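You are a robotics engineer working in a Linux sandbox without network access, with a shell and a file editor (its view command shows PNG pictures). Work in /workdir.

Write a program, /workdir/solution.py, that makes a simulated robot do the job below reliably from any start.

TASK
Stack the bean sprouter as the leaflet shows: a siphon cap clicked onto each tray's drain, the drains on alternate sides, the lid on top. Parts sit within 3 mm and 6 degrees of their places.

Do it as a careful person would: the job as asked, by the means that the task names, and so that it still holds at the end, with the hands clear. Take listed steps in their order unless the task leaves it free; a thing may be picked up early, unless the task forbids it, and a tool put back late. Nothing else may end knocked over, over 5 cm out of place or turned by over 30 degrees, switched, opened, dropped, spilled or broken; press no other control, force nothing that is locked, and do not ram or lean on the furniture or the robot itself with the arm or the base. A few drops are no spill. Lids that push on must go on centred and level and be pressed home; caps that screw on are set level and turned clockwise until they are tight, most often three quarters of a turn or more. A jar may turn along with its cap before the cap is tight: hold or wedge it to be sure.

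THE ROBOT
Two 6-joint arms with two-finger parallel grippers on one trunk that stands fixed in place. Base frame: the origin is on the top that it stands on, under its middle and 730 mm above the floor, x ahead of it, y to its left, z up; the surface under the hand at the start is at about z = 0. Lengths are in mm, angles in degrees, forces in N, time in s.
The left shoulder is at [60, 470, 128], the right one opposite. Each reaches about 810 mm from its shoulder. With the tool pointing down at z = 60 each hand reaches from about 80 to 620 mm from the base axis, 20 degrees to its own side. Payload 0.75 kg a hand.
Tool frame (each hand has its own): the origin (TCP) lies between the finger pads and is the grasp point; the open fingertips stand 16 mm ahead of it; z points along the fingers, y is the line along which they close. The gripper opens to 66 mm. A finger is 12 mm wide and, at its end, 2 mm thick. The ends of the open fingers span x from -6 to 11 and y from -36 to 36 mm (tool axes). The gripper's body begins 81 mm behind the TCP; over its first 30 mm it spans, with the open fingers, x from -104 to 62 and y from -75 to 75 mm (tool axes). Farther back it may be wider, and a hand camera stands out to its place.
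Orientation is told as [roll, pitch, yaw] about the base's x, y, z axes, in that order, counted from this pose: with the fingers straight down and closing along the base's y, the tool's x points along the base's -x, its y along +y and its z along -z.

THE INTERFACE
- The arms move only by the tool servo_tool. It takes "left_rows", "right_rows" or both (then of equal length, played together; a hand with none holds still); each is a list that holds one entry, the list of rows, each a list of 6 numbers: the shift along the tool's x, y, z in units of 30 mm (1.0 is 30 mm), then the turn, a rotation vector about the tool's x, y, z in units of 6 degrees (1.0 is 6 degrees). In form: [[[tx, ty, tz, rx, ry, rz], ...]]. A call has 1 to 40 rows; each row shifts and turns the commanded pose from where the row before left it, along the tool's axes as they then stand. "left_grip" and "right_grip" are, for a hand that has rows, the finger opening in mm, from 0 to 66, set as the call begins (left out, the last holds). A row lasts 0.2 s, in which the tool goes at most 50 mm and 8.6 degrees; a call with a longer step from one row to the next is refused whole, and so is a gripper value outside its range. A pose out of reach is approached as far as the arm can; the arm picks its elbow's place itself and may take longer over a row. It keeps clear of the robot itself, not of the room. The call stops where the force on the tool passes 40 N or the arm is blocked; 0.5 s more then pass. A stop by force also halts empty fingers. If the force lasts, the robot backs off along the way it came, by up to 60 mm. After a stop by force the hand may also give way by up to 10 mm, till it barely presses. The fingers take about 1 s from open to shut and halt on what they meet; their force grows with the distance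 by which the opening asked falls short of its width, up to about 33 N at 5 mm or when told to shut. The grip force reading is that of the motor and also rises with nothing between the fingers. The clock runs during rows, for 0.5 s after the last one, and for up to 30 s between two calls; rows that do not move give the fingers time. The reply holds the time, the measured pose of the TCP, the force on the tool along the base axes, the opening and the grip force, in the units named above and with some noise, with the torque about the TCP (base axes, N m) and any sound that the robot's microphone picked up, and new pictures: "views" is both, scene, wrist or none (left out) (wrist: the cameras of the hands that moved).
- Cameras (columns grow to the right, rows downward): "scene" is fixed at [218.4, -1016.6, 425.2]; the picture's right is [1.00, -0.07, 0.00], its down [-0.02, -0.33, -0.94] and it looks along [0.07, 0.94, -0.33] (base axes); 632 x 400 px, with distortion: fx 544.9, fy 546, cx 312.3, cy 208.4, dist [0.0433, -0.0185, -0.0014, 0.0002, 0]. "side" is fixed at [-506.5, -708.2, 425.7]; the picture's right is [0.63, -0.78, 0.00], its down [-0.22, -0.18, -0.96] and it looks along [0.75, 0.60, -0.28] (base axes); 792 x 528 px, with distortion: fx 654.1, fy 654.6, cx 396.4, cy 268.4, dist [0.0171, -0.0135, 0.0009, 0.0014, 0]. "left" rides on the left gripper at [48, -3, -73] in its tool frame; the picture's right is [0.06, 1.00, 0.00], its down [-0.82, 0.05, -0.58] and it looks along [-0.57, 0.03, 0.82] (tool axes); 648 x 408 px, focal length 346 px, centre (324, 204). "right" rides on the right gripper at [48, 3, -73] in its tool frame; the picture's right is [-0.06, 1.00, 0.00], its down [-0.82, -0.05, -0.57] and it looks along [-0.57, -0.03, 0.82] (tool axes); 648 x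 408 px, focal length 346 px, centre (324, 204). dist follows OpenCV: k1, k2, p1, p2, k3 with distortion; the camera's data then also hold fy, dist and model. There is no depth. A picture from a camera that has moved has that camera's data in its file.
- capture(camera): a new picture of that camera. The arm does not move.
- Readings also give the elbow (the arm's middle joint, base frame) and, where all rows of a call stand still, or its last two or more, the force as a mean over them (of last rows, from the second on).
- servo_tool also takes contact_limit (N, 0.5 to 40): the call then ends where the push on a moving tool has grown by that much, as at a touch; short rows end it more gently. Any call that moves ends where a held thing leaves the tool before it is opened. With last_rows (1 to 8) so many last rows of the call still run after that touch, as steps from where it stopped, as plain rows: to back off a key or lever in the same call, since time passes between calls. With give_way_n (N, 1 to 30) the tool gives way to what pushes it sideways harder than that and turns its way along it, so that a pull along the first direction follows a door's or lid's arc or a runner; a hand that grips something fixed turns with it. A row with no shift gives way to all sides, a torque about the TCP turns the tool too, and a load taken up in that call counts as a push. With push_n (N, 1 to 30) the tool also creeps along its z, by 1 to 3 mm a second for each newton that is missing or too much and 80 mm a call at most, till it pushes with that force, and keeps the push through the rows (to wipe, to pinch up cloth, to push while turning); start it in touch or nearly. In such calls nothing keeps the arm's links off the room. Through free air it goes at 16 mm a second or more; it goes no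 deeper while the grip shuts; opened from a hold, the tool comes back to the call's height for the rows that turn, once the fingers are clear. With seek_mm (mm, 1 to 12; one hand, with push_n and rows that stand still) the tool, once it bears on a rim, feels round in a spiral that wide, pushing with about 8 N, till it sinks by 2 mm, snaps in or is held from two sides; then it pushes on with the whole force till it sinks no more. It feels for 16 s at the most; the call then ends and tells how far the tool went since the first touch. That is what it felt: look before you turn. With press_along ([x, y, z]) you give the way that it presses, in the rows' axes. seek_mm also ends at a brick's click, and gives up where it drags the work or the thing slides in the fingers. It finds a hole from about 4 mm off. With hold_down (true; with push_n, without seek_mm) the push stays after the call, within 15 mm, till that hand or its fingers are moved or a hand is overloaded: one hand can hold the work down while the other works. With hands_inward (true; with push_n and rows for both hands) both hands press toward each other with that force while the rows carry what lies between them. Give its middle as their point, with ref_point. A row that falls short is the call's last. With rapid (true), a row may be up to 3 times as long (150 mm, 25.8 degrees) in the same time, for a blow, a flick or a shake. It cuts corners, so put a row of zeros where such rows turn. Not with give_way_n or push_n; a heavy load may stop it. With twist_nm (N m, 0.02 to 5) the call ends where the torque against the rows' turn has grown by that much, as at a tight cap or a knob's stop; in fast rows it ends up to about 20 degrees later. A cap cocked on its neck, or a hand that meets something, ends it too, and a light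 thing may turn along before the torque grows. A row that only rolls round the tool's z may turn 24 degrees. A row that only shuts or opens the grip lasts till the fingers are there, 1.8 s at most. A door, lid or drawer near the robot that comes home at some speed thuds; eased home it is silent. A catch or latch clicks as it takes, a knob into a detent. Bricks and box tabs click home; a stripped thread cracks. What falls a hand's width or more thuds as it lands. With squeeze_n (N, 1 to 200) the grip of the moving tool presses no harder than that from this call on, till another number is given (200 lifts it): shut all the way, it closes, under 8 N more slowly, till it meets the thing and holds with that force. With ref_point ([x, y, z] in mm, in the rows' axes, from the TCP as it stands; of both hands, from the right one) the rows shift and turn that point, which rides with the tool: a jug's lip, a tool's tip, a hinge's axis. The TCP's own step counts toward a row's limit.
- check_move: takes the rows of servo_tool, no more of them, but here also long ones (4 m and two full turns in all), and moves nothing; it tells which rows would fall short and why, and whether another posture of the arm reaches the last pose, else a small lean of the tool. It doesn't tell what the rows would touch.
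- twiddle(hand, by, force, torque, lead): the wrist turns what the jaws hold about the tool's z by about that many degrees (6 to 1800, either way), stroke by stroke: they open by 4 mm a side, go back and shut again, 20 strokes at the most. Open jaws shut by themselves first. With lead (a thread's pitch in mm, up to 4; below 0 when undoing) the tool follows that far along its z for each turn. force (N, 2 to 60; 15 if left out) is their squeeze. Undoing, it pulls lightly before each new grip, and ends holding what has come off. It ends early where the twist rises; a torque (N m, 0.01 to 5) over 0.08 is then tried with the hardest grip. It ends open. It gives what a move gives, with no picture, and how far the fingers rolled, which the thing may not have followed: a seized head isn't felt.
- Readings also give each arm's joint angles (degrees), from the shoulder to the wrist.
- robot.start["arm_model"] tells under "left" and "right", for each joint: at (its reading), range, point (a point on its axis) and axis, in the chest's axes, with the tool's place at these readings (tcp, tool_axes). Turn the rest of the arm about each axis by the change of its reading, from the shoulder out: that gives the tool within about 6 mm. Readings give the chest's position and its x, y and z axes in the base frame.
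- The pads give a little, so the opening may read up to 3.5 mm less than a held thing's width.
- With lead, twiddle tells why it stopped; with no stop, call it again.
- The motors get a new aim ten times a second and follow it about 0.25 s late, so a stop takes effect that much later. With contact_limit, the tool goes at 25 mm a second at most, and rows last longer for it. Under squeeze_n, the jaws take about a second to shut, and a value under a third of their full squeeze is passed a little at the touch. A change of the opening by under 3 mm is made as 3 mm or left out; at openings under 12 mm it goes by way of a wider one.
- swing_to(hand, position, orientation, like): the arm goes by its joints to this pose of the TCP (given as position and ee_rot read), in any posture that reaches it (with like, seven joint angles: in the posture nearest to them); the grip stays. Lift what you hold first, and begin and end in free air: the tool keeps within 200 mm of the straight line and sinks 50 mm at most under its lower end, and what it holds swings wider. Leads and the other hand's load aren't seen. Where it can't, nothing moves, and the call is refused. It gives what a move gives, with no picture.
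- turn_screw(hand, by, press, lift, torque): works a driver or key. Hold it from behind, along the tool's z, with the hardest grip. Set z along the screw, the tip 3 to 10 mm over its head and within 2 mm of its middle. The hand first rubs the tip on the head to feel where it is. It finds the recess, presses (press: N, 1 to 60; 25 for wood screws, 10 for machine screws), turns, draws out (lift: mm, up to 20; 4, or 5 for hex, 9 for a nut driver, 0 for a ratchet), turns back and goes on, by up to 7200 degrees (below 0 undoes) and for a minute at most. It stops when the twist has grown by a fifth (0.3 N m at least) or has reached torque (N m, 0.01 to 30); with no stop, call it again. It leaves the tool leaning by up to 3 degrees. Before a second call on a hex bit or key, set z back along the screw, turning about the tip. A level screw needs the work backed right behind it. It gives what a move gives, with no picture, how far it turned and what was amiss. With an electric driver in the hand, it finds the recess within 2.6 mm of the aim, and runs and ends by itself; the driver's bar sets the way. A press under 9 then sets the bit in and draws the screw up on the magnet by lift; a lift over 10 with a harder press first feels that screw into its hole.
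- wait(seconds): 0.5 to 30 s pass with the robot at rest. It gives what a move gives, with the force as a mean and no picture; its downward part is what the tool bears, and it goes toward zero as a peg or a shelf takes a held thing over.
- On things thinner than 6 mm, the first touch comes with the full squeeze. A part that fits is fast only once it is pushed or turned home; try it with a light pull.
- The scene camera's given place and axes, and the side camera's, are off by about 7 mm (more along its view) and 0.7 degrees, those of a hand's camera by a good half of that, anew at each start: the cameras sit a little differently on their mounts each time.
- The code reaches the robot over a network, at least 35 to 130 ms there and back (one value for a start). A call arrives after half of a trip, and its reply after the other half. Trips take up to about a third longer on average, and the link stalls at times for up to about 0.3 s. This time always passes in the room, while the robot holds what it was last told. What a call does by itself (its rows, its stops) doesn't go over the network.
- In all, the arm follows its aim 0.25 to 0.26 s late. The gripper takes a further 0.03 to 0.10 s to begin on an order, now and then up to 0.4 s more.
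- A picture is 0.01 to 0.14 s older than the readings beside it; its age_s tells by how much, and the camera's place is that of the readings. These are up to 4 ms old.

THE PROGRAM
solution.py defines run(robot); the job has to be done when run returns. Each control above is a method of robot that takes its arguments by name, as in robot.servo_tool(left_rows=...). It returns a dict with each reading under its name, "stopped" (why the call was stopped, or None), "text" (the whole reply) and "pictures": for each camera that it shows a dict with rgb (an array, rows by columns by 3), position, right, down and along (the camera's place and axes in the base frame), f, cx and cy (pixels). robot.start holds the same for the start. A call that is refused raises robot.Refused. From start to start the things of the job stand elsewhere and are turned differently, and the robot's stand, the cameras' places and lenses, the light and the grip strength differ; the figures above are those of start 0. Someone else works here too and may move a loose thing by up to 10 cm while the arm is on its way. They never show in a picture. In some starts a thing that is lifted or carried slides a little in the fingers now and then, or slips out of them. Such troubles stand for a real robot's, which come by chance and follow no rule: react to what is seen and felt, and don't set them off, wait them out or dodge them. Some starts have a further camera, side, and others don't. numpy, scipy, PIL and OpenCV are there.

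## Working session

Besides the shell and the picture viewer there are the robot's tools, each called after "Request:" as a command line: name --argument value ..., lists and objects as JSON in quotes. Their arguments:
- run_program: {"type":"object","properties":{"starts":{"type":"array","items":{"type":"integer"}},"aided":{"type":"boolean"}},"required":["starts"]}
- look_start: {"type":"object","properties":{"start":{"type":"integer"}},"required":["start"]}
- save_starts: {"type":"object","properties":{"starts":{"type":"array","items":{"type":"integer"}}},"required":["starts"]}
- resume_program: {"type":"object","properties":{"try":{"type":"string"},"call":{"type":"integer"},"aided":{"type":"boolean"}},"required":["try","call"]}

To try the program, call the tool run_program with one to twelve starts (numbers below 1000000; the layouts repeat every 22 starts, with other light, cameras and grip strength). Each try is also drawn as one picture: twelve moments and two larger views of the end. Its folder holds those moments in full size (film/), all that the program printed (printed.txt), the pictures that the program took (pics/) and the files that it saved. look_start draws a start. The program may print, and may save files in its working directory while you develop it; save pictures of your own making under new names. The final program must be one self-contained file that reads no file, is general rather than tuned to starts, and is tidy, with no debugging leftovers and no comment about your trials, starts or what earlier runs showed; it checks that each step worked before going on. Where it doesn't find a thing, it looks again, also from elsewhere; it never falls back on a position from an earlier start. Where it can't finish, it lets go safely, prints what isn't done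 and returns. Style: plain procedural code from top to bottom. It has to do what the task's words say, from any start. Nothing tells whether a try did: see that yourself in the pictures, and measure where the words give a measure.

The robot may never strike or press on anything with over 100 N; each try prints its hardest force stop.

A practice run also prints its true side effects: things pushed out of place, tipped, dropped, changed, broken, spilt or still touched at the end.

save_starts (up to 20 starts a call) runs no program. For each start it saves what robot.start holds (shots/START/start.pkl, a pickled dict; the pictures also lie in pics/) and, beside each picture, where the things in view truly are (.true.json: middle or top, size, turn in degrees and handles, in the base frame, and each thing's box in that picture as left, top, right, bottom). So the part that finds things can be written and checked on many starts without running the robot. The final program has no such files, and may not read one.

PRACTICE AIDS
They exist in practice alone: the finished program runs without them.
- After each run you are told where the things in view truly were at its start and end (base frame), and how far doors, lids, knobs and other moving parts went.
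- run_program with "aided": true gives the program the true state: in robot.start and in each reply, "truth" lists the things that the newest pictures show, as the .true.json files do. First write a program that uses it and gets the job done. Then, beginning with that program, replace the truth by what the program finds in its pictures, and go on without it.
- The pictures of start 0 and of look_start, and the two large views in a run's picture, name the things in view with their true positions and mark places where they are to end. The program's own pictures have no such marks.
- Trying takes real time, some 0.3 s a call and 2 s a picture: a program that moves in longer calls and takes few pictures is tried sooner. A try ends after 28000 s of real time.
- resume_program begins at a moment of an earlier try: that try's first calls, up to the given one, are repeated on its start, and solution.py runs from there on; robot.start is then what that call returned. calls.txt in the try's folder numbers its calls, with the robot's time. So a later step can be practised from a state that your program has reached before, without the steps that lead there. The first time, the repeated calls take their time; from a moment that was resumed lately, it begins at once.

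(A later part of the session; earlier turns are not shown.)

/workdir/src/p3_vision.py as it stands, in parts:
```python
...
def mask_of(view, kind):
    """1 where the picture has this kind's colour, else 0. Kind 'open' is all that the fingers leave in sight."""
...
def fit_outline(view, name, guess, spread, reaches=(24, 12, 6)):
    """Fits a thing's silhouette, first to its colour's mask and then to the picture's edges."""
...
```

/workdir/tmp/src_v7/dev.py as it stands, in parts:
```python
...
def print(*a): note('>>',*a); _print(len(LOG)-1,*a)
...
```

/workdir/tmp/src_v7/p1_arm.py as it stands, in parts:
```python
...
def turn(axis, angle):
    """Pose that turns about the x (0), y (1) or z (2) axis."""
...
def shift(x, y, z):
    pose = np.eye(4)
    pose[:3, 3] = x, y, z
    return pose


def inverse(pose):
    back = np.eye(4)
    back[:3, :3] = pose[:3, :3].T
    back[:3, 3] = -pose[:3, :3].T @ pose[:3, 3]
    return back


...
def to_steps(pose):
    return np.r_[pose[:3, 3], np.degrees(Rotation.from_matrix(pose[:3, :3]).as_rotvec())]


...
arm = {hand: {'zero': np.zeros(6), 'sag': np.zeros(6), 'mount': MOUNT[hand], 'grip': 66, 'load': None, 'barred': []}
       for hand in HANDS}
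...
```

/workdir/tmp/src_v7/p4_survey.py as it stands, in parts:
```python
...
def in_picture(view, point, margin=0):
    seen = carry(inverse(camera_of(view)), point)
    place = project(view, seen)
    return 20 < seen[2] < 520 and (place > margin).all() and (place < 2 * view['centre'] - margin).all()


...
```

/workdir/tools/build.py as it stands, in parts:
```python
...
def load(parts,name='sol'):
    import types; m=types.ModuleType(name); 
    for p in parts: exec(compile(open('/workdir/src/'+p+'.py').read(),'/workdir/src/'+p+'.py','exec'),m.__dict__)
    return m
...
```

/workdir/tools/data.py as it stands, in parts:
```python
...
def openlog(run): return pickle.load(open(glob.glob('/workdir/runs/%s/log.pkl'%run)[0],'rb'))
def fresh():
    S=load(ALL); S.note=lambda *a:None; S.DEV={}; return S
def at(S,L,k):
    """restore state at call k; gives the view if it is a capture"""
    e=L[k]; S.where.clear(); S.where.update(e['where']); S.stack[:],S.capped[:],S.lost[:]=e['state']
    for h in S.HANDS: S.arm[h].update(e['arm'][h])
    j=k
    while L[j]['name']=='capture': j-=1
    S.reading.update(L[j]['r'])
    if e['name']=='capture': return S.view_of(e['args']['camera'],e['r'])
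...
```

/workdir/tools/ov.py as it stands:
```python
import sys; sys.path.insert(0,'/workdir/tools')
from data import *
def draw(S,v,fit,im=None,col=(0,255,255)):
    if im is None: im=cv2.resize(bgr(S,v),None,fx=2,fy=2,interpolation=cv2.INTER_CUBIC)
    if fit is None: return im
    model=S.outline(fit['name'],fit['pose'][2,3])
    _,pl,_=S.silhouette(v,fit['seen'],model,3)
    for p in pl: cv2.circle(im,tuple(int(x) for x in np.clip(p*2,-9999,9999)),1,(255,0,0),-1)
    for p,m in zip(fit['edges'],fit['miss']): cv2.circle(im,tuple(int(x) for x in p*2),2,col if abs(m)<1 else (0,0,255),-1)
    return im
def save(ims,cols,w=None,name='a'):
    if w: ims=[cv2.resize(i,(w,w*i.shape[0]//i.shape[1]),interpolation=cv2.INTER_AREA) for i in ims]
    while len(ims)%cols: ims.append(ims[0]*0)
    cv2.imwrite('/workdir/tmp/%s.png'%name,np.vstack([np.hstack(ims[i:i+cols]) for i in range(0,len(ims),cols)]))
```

View /workdir/tmp/a.png

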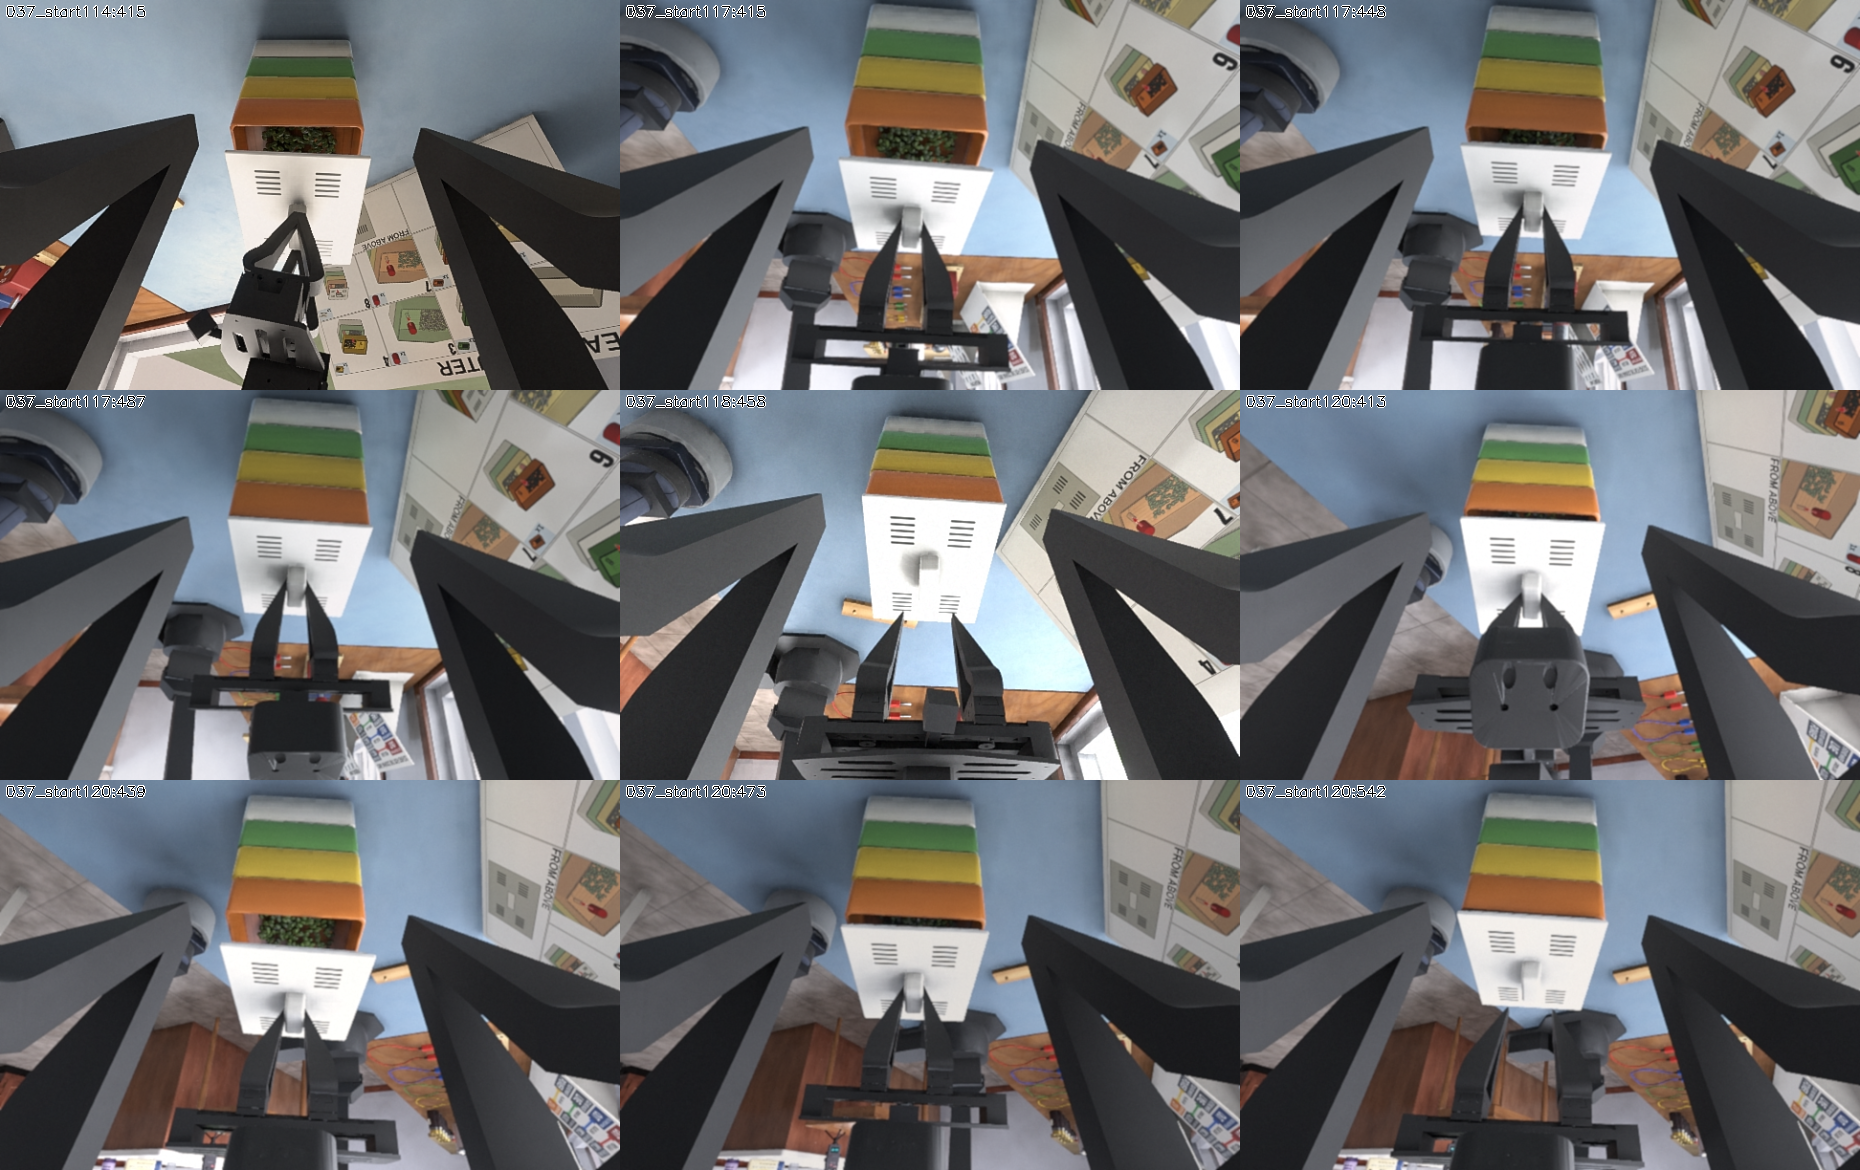

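```bash
cd /workdir; export OMP_NUM_THREADS=1; cat tools/ev_survey_cache.py tools/ev_survey.py; cat > tmp/t.py <<'E'
import sys; sys.path.insert(0,'/workdir/tools')
from ov import *
S=fresh(); L=openlog('037_start104'); ims=[]
ks=[k for k,e in enumerate(L) if e['name']=='capture']
V=[at(S,L,k) for k in ks]
for h in S.HANDS: S.arm[h].update(L[-1]['arm'][h]); print(S.arm[h]['gain'])
g=S.shift(267,-408,0)@S.turn(2,107)
for k,v in zip(ks,V):
    if S.in_picture(v,g[:3,3],0) and len(ims)<12:
        f=S.fit_outline(v,'lid',g,(8,8,4,1.5,1.5,5)); print(k,f and (S.to_steps(S.inverse(g)@f['pose']),f['match'],f['whole']))
        ims+=[draw(S,v,f),cv2.cvtColor(cv2.resize((S.mask_of(v,'lid')*255).astype(np.uint8),None,fx=2,fy=2),cv2.COLOR_GRAY2BGR)]
save(ims,4,470)
E
python3 tmp/t.py
```

```text
import sys; sys.path.insert(0,'/workdir/tools')
from data import *
import os
# caches the survey pictures of each run under tmp/sv/
os.makedirs('/workdir/tmp/sv',exist_ok=True)
for pat in sys.argv[1:]:
    for d in sorted(glob.glob('/workdir/runs/'+pat)):
        run=os.path.basename(d)
        if os.path.exists('/workdir/tmp/sv/%s.pkl'%run): continue
        L=openlog(run); S=fresh(); V=[]
        for k,e in enumerate(L[:48]):
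            if e['name']=='capture' and not e['where']:
                S.reading.update(L[k-1]['r']); V.append(S.view_of(e['args']['camera'],e['r']))
        pickle.dump((V,true_poses(S,L[:48])),open('/workdir/tmp/sv/%s.pkl'%run,'wb'))
import sys; sys.path.insert(0,'/workdir/tools')
from data import *
for f in sorted(sum((glob.glob('/workdir/tmp/sv/%s.pkl'%p) for p in sys.argv[1:]),[])):
    S=fresh(); V,T=pickle.load(open(f,'rb')); t=time.time(); S.make_sense_of(V); ok=S.note_caps(V); row=f[16:-4]+' %.0fs'%(time.time()-t)
    for n in list(S.TOP)+['rack','leaflet']:
        if n not in S.where: row+=' %s MISSING'%n; continue
        if n not in T: continue
        d=np.linalg.norm((S.where[n]-T[n])[:2,3]); a=S.wrap(S.heading(S.where[n][:3,0])-S.heading(T[n][:3,0])); a=a if n in S.TRAYS else S.wrap(2*a)/2
        row+=' %s %.0f/%.0f'%(n[0],d,a)
    C=[np.array(T[k]['centre']) for k in T if k.startswith('cap')]
    print(row,'caps',ok,[round(min(np.linalg.norm(S.where[c][:3,3]-x) for x in C)) for c in S.loose_caps()],flush=True)
[0.96 1.   1.06]
[1.   1.   1.01]
18 None
25 None
27 None
29 None
31 None
45 (array([0.78, 7.39, 4.19, 0.13, 0.48, 0.15]), np.float64(1.0), np.float64(0.8134715025906736))
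```

View /workdir/tmp/a.png

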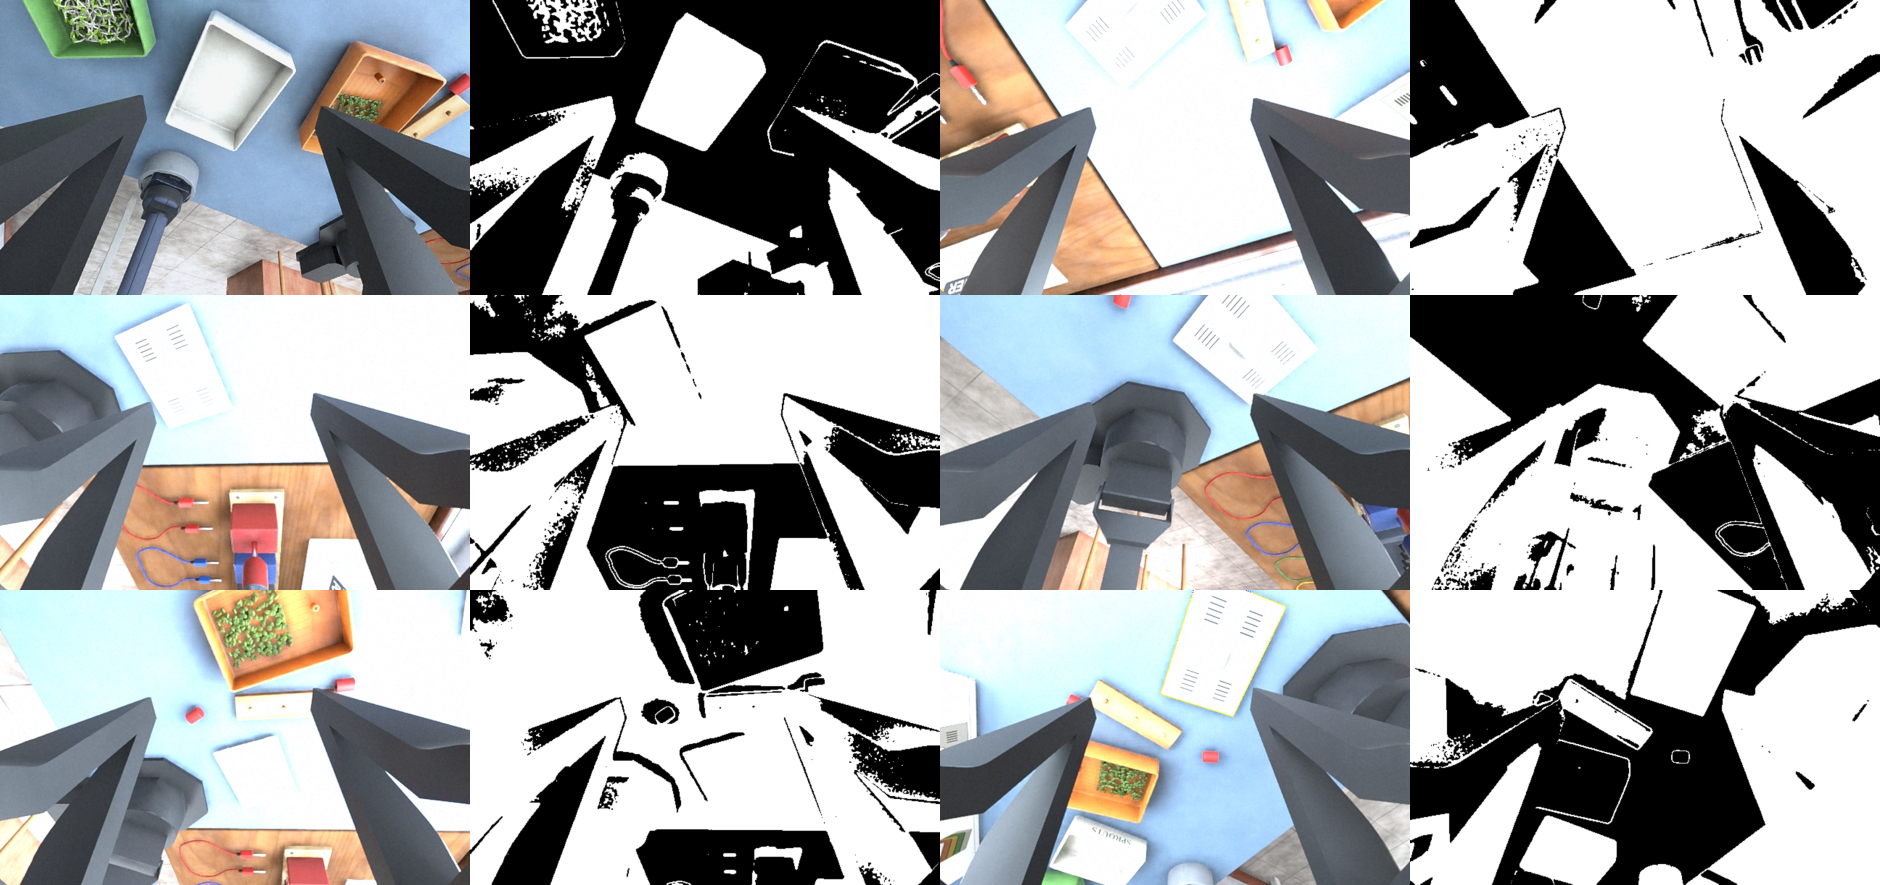

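```bash
cd /workdir; export OMP_NUM_THREADS=1; python3 tools/ev_survey_cache.py '037*' '034*'; ls tmp/sv | wc -l; du -sh tmp/sv; python3 tools/ev_survey.py 037_start104 033_start86; cat > tmp/t.py <<'E'
import sys; sys.path.insert(0,'/workdir/tools')
from ov import *
for f in sorted(glob.glob('/workdir/tmp/sv/*.pkl')):
    V,T=pickle.load(open(f,'rb'))
    r=[]
    for h in ('left','right'):
        a=np.array([v['rgb'][:110] for v in V if v['hand']==h]); r.append('%s med %3d Bclip %.2f all %.2f'%(h[0],np.median(a[...,1]),(a[...,2]>248).mean(),(a.min(3)>240).mean()))
    print(f[16:-4],*r)
E
python3 tmp/t.py | sort -k13 -n | awk '{m=($6>$13)?$6:$13; print m,$0}' | sort -n | tail -12
```

```text
72
1.2G	tmp/sv
033_start86 6s d 5/0 g 6/0 y 5/0 o 6/1 l 5/1 r 3/0 l 9/2 caps True [7, 7, 5]
037_start104 6s d 5/0 g 4/0 y 5/0 o 5/-0 lid MISSING r 625/-1 l 3/2 caps True [4, 9, 7]
0.06 037_start114 l med 146 Bclip 0.03 all 0.03 r med 153 Bclip 0.06 all 0.07
0.07 031_start39 l med 161 Bclip 0.04 all 0.04 r med 160 Bclip 0.07 all 0.08
0.07 033_start86 l med 169 Bclip 0.04 all 0.04 r med 168 Bclip 0.07 all 0.05
0.07 037_start109 l med 157 Bclip 0.02 all 0.02 r med 154 Bclip 0.07 all 0.04
0.08 031_start38 l med 127 Bclip 0.00 all 0.00 r med 154 Bclip 0.08 all 0.07
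0.08 033_start70 l med 134 Bclip 0.00 all 0.00 r med 164 Bclip 0.08 all 0.07
0.08 033_start85 l med 144 Bclip 0.03 all 0.03 r med 157 Bclip 0.08 all 0.07
0.08 034_start70 l med 133 Bclip 0.00 all 0.00 r med 163 Bclip 0.08 all 0.07
0.12 033_start77 l med 171 Bclip 0.02 all 0.03 r med 181 Bclip 0.12 all 0.09
0.12 034_start77 l med 171 Bclip 0.02 all 0.03 r med 181 Bclip 0.12 all 0.09
0.12 034_start89 l med 152 Bclip 0.03 all 0.03 r med 166 Bclip 0.12 all 0.07
0.75 037_start104 l med 164 Bclip 0.03 all 0.05 r med 253 Bclip 0.75 all 0.35
```

```bash
cd /workdir; wc -l src/*.py; cat src/p1_arm.py src/p2_plan.py
```

```text
    44 src/dev.py
   278 src/p1_arm.py
   191 src/p2_plan.py
   360 src/p3_vision.py
   149 src/p4_survey.py
   100 src/p4b_caps.py
   250 src/p5_move.py
   688 src/p6_steps.py
    30 src/x_cap.py
     6 src/x_lid.py
    65 src/x_nest.py
    15 src/x_press.py
    19 src/x_probe.py
    30 src/x_slip.py
    18 src/x_straight.py
    36 src/x_survey.py
    25 src/x_sysid.py
     6 src/x_tilt.py
  2310 total
"""Stacks the bean sprouter: three trays with their siphon caps on the dish, the lid on top.

Lengths are in mm and angles in degrees. Poses are 4 x 4 matrices in the base frame.
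"""
import cv2
import numpy as np
from scipy.spatial.transform import Rotation

robot = None
HANDS = ('left', 'right')
OTHER = {'left': 'right', 'right': 'left'}
SIDE = {'left': -1, 'right': 1}
UP = np.array([0., 0., 1.])


class GiveUp(Exception):
    """The job cannot go on."""


class Retry(Exception):
    """A step did not work and has to be begun anew."""


# ---------------------------------------------------------------- geometry

def turn(axis, angle):
    """Pose that turns about the x (0), y (1) or z (2) axis."""
    c, s = np.cos(np.radians(angle)), np.sin(np.radians(angle))
    i, j = (axis + 1) % 3, (axis + 2) % 3
    pose = np.eye(4)
    pose[i, i], pose[i, j], pose[j, i], pose[j, j] = c, -s, s, c
    return pose


def shift(x, y, z):
    pose = np.eye(4)
    pose[:3, 3] = x, y, z
    return pose


def inverse(pose):
    back = np.eye(4)
    back[:3, :3] = pose[:3, :3].T
    back[:3, 3] = -pose[:3, :3].T @ pose[:3, 3]
    return back


def carry(pose, points):
    return np.asarray(points, float) @ pose[:3, :3].T + pose[:3, 3]


def from_steps(steps):
    """Pose from a shift and a rotation vector."""
    pose = shift(*steps[:3])
    pose[:3, :3] = cv2.Rodrigues(np.radians(np.array(steps[3:], float)))[0]
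    return pose


def to_steps(pose):
    return np.r_[pose[:3, 3], np.degrees(Rotation.from_matrix(pose[:3, :3]).as_rotvec())]


def from_axes(x, y, z, place):
    pose = shift(*place)
    u, _, v = np.linalg.svd(np.column_stack([x, y, z]))
    pose[:3, :3] = u @ v
    return pose


def unit(vector):
    return vector / (np.linalg.norm(vector, axis=-1, keepdims=True) + 1e-9)


def wrap(angle):
    return (angle + 180) % 360 - 180


def heading(vector):
    return np.degrees(np.arctan2(vector[1], vector[0]))


def lean(pose):
    return np.degrees(np.arccos(np.clip(pose[2, 2], -1, 1)))


def level(pose, z):
    """The same pose, upright and at height z."""
    return shift(pose[0, 3], pose[1, 3], z) @ turn(2, heading(pose[:3, 0]))


# ---------------------------------------------------------------- the arms

DOWN = turn(1, 180)
PAD = shift(3, 0, 10)
FLANGE = shift(199.7, 0, 0) @ turn(1, -90) @ DOWN
JOINT_LOW = np.array([-150, -60, 24, -150, 14, -171])
JOINT_HIGH = np.array([150, 66, 165, 150, 122, 171])
FRICTION = np.array([.17, .55, .35, .17, .25, .15])
STIFFNESS = np.array([1., 4, 4, .3, .7, .3])
MOUNT = {hand: from_axes([-.0599 * s, .9982, 0], [-.8166, -.0489 * s, -.5752], [-.5741, -.0344 * s, .818],
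                         [47.7, 2.9 * s, -73]) for hand, s in SIDE.items()}

reading, sounds = {}, []
arm = {hand: {'zero': np.zeros(6), 'sag': np.zeros(6), 'mount': MOUNT[hand], 'grip': 66, 'load': None, 'barred': []}
       for hand in HANDS}


def chain(hand, q):
    """Tool pose, and a point on and the axis of each joint."""
    waist = shift(60, -470 * SIDE[hand], 128) @ turn(2, q[0])
    elbow = waist @ turn(1, q[1]) @ shift(59.55, 0, 300) @ turn(1, q[2] - 90)
    wrist = elbow @ shift(300, 0, 0) @ turn(0, q[3]) @ turn(1, q[4])
    points = np.array([f[:3, 3] for f in (waist, waist, elbow, elbow, wrist, wrist)])
    axes = np.array([UP, waist[:3, 1], waist[:3, 1], elbow[:3, 0], wrist[:3, 1], wrist[:3, 0]])
    return wrist @ turn(0, q[5]) @ FLANGE, points, axes


def forward(hand, q):
    return chain(hand, q)[0]


def solve(hand, pose):
    """Joint angles for a tool pose; the arm is stretched if the pose is too far."""
    d = pose[:3, 3] - 199.7 * pose[:3, 2] - [60, -470 * SIDE[hand], 128]
    upper, crank, span = np.hypot(59.55, 300), np.arctan2(59.55, 300), np.linalg.norm(d)
    at_shoulder = np.arccos(np.clip((upper ** 2 + span ** 2 - 300 ** 2) / (2 * upper * span), -1, 1))
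    at_elbow = np.arccos(np.clip((upper ** 2 + 300 ** 2 - span ** 2) / (600 * upper), -1, 1))
    q = np.degrees([np.arctan2(d[1], d[0]), np.arctan2(np.hypot(d[0], d[1]), d[2]) - at_shoulder - crank,
                    np.pi - at_elbow + crank])
    m = (turn(2, q[0]) @ turn(1, q[1] + q[2] - 90))[:3, :3].T @ pose[:3, :3] @ FLANGE[:3, :3].T
    return np.r_[q, np.degrees([np.arctan2(m[1, 0], -m[2, 0]), np.arccos(np.clip(m[0, 0], -1, 1)),
                                np.arctan2(m[0, 1], m[0, 2])])]


def in_range(q):
    """Degrees left to the nearest joint limit."""
    return min((q - JOINT_LOW).min(), (JOINT_HIGH - q).min())


def gravity(hand, q):
    """Torque of the arm's weight on each joint, in N m."""
    pose, points, axes = chain(hand, q)
    shoulder, elbow, wrist = points[::2]
    places = np.array([shoulder + .68 * (elbow - shoulder), elbow + .35 * (wrist - elbow),
                       elbow + .84 * (wrist - elbow), wrist + 47 * pose[:3, 2],
                       wrist + 118 * pose[:3, 2] - 12 * pose[:3, 0]])
    borne = np.triu(np.tile([.79, .32, .41, .11, .6], (6, 1)), -1)
    lever = borne @ places - borne.sum(1)[:, None] * points
    return 9.81e-3 * (lever[:, 0] * axes[:, 1] - lever[:, 1] * axes[:, 0])


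def bend(hand, q):
    """True joint angles less those that the motors read."""
    return arm[hand]['zero'] + arm[hand]['sag'] * gravity(hand, q)


def to_motors(hand, q):
    return q - bend(hand, q - bend(hand, q))


def motors(hand):
    pose = shift(*reading[hand + '_position'])
    pose[:3, :3] = Rotation.from_euler('xyz', reading[hand + '_ee_rot'], degrees=True).as_matrix()
    return solve(hand, pose @ DOWN)


def joints(hand):
    q = motors(hand)
    return q + bend(hand, q)


def tool(hand):
    return forward(hand, joints(hand))


def opening(hand):
    return reading[hand + '_grip_width']


def lead(hand, q, sense):
    """How far the command has to be ahead of joints that move in the given sense."""
    load = gravity(hand, q)[1]
    ahead = FRICTION * sense + arm[hand]['bias']
    ahead[1] += .08 * abs(load) * sense[1] + .8 - .18 * load
    return ahead


def begin_arms():
    reading.update(robot.start)
    for hand in HANDS:
        arm[hand].update(bias=np.zeros(6), sense=np.zeros(6))
        q = motors(hand)
        arm[hand]['command'] = forward(hand, q + lead(hand, q, np.zeros(6)))


def send(hand, poses, grip=None):
    """Commands a run of tool poses. Returns why the arm was stopped, or None."""
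    state, rows, options = arm[hand], [], {}
    for pose in poses:
        step = to_steps(inverse(state['command']) @ pose)
        count = int(max(np.linalg.norm(step[:3]) / 45, np.linalg.norm(step[3:]) / 8)) + 1
        for left in range(count, 0, -1):
            step = to_steps(inverse(state['command']) @ pose) / left
            rows.append([float(v) for v in step / [30, 30, 30, 6, 6, 6]])
            state['command'] = state['command'] @ from_steps(step)
    if grip is not None:
        state['grip'] = options[hand + '_grip'] = float(min(grip, 66))
    for first in range(0, len(rows), 40):
        options[hand + '_rows'] = [rows[first:first + 40]]
        reading.update(robot.servo_tool(**options))
        sounds.append(str(reading.pop('heard', '')))
        if reading['stopped']:
            state.update(command=forward(hand, motors(hand)), bias=np.zeros(6))
            return reading['stopped']
        if 'out of reach' in reading['text']:
            state['bias'] = np.zeros(6)
            state['command'] = forward(hand, motors(hand) + lead(hand, motors(hand), state['sense']))
            return 'a pose was out of reach'
    return None


def follow(hand, path, speed=30., grip=None):
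    """Moves through true joint positions, easing in and out; speed is in mm a row."""
    state = arm[hand]
    path = np.array([motors(hand)] + [to_motors(hand, q) for q in path])
    places = np.array([forward(hand, q)[:3, 3] for q in path])
    length = np.maximum(np.linalg.norm(np.diff(places, axis=0), axis=1), 4.5 * np.abs(np.diff(path, axis=0)).max(1))
    length = np.r_[0, np.cumsum(length + 1e-6)]
    share = np.linspace(0, 1, int(1.4 * length[-1] / speed) + 2)[1:]
    poses, last = [], path[0]
    for at in length[-1] * (share - .12 * np.sin(2 * np.pi * share)):
        q = np.array([np.interp(at, length, column) for column in path.T])
        moves = np.abs(q - last) > .15
        state['sense'] = np.where(moves, np.sign(q - last), state['sense'])
        last = np.where(moves, q, last)
        poses.append(forward(hand, q + lead(hand, q, state['sense'])))
    return send(hand, poses + poses[-1:], grip)


def line(hand, start, end, step=12.):
    """Joint positions along a straight line between two tool poses."""
    rotation = to_steps(inverse(start) @ end)[3:]
    way = end[:3, 3] - start[:3, 3]
    count = int(max(np.linalg.norm(way) / step, np.linalg.norm(rotation) / 6)) + 1
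    return [solve(hand, shift(*(way * share)) @ start @ from_steps(np.r_[0, 0, 0, rotation * share]))
            for share in np.linspace(0, 1, count + 1)[1:]]


def learn_lead(hand):
    """Takes note of how far the arm trails its command. The tool has to be in free air."""
    state, q = arm[hand], motors(hand)
    state['bias'] += solve(hand, state['command']) - q - lead(hand, q, state['sense'])


def settle(hand, pose, within, rounds, height=1.):
    """Works the friction's lag off, in free air, until pads and load are at the pose; height weighs an error in z."""
    state, goal = arm[hand], to_motors(hand, solve(hand, pose))
    points = np.vstack([PAD[:3, 3], load_points(hand)])
    for _ in range(rounds):
        if np.linalg.norm((carry(tool(hand), points) - carry(pose, points)) * [1, 1, height], axis=1).max() < within:
            break
        error = goal - motors(hand)
        if np.abs(error).max() > 20:
            return 'it does not follow'
        active = np.abs(error) > [.08, .1, .1, .2, .2, .3]
        sense = np.where(active, np.sign(error), state['sense'])
        slack = lead(hand, goal, sense) - lead(hand, goal, state['sense'])
        command = solve(hand, state['command']) + error * [.7, 1, .9, .6, .6, .7] + slack * [.3, .85, .6, .2, .3, .2]
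        state['sense'] = sense
        stopped = send(hand, [forward(hand, command)] * 2)
        if stopped:
            return stopped
    learn_lead(hand)
    return None


def set_grip(hand, width):
    return send(hand, [arm[hand]['command']] * 5, width)


# ---------------------------------------------------------------- the things and the room

TRAYS = ('green', 'yellow', 'orange')
CAPS = ('cap0', 'cap1', 'cap2')
BELOW = {'green': 'dish', 'yellow': 'green', 'orange': 'yellow', 'lid': 'orange'}
TOP = {'dish': 45., 'green': 46., 'yellow': 46., 'orange': 46., 'lid': 10.}
FOOT = 6.
FLOOR = 8.
DRAIN = np.array([45., 0., 25.])
CAP_RADIUS, CAP_LENGTH = 9., 23.

where = {}
stack = ['dish']
capped = []
lost = []
setbacks = []
chance = np.random.default_rng(0)


def whim(size):
    """A random amount that grows with each setback, so that a step that went wrong is tried in another way."""
    return size * min(len(setbacks), 3) * chance.normal()


def box_points(low, high, spacing):
    """Points on the surface of a box."""
    ticks = [np.linspace(a, b, int((b - a) / spacing) + 2) for a, b in zip(low, high)]
    grid = np.stack(np.meshgrid(*ticks), -1).reshape(-1, 3)
    return grid[((grid == low) | (grid == high)).any(1)]


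def solids(name):
    """A thing's boxes in its own frame, as (low corner, high corner, rounding)."""
    if name.startswith('cap'):
        return [((0, 0, -4), (0, 0, 4), 10)]
    if name == 'lid':
        return [((-75, -55, 0), (75, 55, 10), 0), ((-25, -8, 10), (25, 8, 30), 0)]
    if name == 'rack':
        return [((-70, -20, 0), (70, 20, 10), 0), ((-48, -3, 10), (48, 3, 17), 0)]
    if name == 'tower':
        return [((-75, -55, 0), (75, 55, 165), 6)]
    if name == 'leaflet':
        return [((-210, -96.5 + .73 * z, z), (210, 96.5, z + 15), 0) for z in range(0, 265, 15)]
    top = TOP[name]
    return [((-75, -55, 0), (75, 55, FLOOR), 0), ((-75, -55, 0), (-72, 55, top), 0), ((72, -55, 0), (75, 55, top), 0),
            ((-75, -55, 0), (75, -52, top), 0), ((-75, 52, 0), (75, 55, top), 0)]


HAND_BODY = [((-30, -62, -111), (25, 62, -81), 0), ((-32, -30, -200), (27, 30, -111), 0),
             ((-104, -24, -145), (-30, 24, -96), 0), ((36, -14, -100), (62, 14, -72), 0)]
BODY_POINTS = np.vstack([box_points(low, high, 24) for low, high, _ in HAND_BODY])


def hand_points(width):
    """Points on the fingers and on the gripper's body, in the tool frame."""
    z = np.r_[np.arange(16, -40, -5.), -50, -60, -70, -81]
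    back, front = np.maximum(-1.4 + .365 * (z - 16), -28), np.minimum(8.3 - .205 * (z - 16), 22)
    fingers = [np.column_stack([x, side * (width / 2 + y), z]) for side in (-1, 1) for x in (back, front)
               for y in (0 * z, 2.1 - .425 * (z - 16))]
    return np.vstack(fingers + [BODY_POINTS])


def rod(start, end, radius):
    along = unit(end - start)
    across = unit(np.cross(along, [.6, .8, .01]))
    pose = from_axes(along, across, np.cross(along, across), start)
    return pose, (0, 0, 0), (np.linalg.norm(end - start), 0, 0), radius


def as_boxes(boxes):
    """Axes, middles, half sizes and roundings of boxes that are given as (pose, low, high, rounding)."""
    poses, low, high, rounding = (np.array(column, float) for column in zip(*boxes))
    middle = np.einsum('bij,bj->bi', poses[:, :3, :3], (low + high) / 2) + poses[:, :3, 3]
    return poses[:, :3, :3], middle, (high - low) / 2, rounding


def arm_boxes(hand, at=None):
    """An arm with its load and a margin; its tool may be thought elsewhere."""
    pose, points, _ = chain(hand, joints(hand) if at is None else solve(hand, at))
    boxes = [(pose, low, high, 25) for low, high, _ in HAND_BODY] + [(pose, (-10, -40, -81), (10, 40, 16), 25)]
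    if arm[hand]['load']:
        boxes += [(pose @ arm[hand]['held'], *solid) for solid in solids(arm[hand]['load'])]
    return boxes + [rod(points[0], points[2], 70), rod(points[2], points[4], 55)]


def obstacles(hand, without=(), placed=None, other_at=None):
    """All that this hand has to keep clear of, but for the table. Things and the other tool may be thought elsewhere."""
    here = np.eye(4)
    boxes = [(here, (0, 0, 0), (0, 0, 20), 48), (here, (-30, 0, 0), (0, 0, 700), 25),
             (here, (-900, 580, 0), (900, 900, 900), 0)]
    for y in (-470, 470):
        boxes += [(shift(60, y, 0) @ turn(2, a), (-108, -62, 0), (108, 62, 88), 7) for a in (0, 60, 120)]
        boxes.append((here, (60, y, 0), (60, y, 165), 68))
    boxes += arm_boxes(OTHER[hand], other_at)
    if 'leaflet' not in where:
        boxes += [(here, (390 + .73 * z, -330, z), (700, 330, z + 15), 0) for z in range(0, 265, 15)]
    for name, pose in {**where, **(placed or {})}.items():
        if name not in without and name not in (arm['left']['load'], arm['right']['load']):
            boxes += [(pose, *solid) for solid in solids(name)]
    return as_boxes(boxes)


def distances(points, boxes):
    """Distance from each point to the nearest box."""
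    axes, middle, half, rounding = boxes
    beyond = np.abs((points[None] - middle[:, None]) @ axes) - half[:, None]
    outside = np.sqrt((np.maximum(beyond, 0) ** 2).sum(2))
    return (outside + np.minimum(beyond.max(2), 0) - rounding[:, None]).min(0)


def load_points(hand):
    name = arm[hand]['load']
    if name is None:
        return np.zeros((0, 3))
    points = [box_points(np.subtract(low, r), np.add(high, r), 22) for low, high, r in solids(name)]
    return carry(arm[hand]['held'], np.vstack(points))


def clearance(hand, path, boxes, shape, table=True, spare=0):
    """Least room that the arm and the points of its tool have along joint positions."""
    least, barred = 99., [q for q in arm[hand]['barred'] if np.abs(q - joints(hand)).max() > 9]
    for q in path:
        if in_range(q) < spare or any(np.abs(q - other).max() < 6 for other in barred):
            return -50
        pose, points, _ = chain(hand, q)
        outline = carry(pose, shape)
        crank = points[0] + (turn(2, q[0]) @ turn(1, q[1]))[:3, 2] * 300
        links = np.vstack([crank, np.linspace(points[2], points[4], 7)])
        room = distances(np.vstack([links, outline]), boxes)
        room[:8] -= [42] + [35] * 7
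        folded = distances(outline, (np.eye(3)[None], np.array([(points[0] + points[2]) / 2]),
                                     np.array([[0, 0, 60.]]), np.array([65.])))
        least = min(least, room.min(), folded.min(), outline[:, 2].min() if table else 99)
        if least < -20:
            break
    return least


def between(hand, start, end):
    """Joint positions from one to the other; a tray is kept level on the way."""
    path = list(np.linspace(start, end, int(np.abs(end - start).max() / 4) + 2)[1:])
    if arm[hand]['load'] in TRAYS:
        held = arm[hand]['held']
        trays = [forward(hand, q) @ held for q in path[:-1]]
        path[:-1] = [solve(hand, level(tray, tray[2, 3]) @ inverse(held)) for tray in trays]
    return path


def find_way(hand, goal):
    """Joint positions that lead up, across and down to the goal, as low as there is room for; None if there are none."""
    boxes, shape = obstacles(hand), np.vstack([hand_points(max(arm[hand]['grip'], opening(hand))), load_points(hand)])

    def room(path):
        return clearance(hand, path, boxes, shape, spare=min(0, in_range(joints(hand)) - 1))

    def rise(pose):
        """The way straight up, as far as it is within reach and gets no tighter."""
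        path = [solve(hand, pose)]
        least = min(16, room(path) - 2) if room(path) > 2 else -40
        for z in np.arange(15, 330 - pose[2, 3], 15):
            q = solve(hand, shift(0, 0, z) @ pose)
            if room([q]) < least:
                break
            path.append(q)
        return path

    def upto(path, z):
        return path[:1] + [q for q in path[1:] if forward(hand, q)[2, 3] < z]

    if room([solve(hand, goal)]) < 0:
        return None
    out, back = rise(tool(hand)), rise(goal)
    tries = [(z, None) for z in range(0, 360, 30)]
    tries += zip(chance.uniform(100, 300, 200), chance.normal([0, -10, 0, 0, 0, 0], [25, 18, 18, 15, 15, 30], (200, 6)))
    for need in (16, 6, 0):
        for z, detour in tries:
            up, down = upto(out, z), upto(back, z)[::-1]
            via = (up[-1] + down[0]) / 2 + (0 if detour is None else detour)
            over = up[-1:] + between(hand, up[-1], via) + between(hand, via, down[0])
            if np.abs(np.diff(over, axis=0)).max() < 25 and room(over) >= need:
                return up[1:] + over[1:] + down[1:]
    return None


def view_pose(hand, target, bearing, slant, distance, aim=20):
    """Tool pose from which the camera has the target just above the fingers; slant is counted from straight down."""
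    sight = turn(2, bearing) @ turn(1, -slant)
    camera = np.asarray(target, float) + distance * sight[:3, 2]
    return shift(*camera) @ sight @ turn(1, aim) @ DOWN @ shift(*-MOUNT[hand][:3, 3])
```

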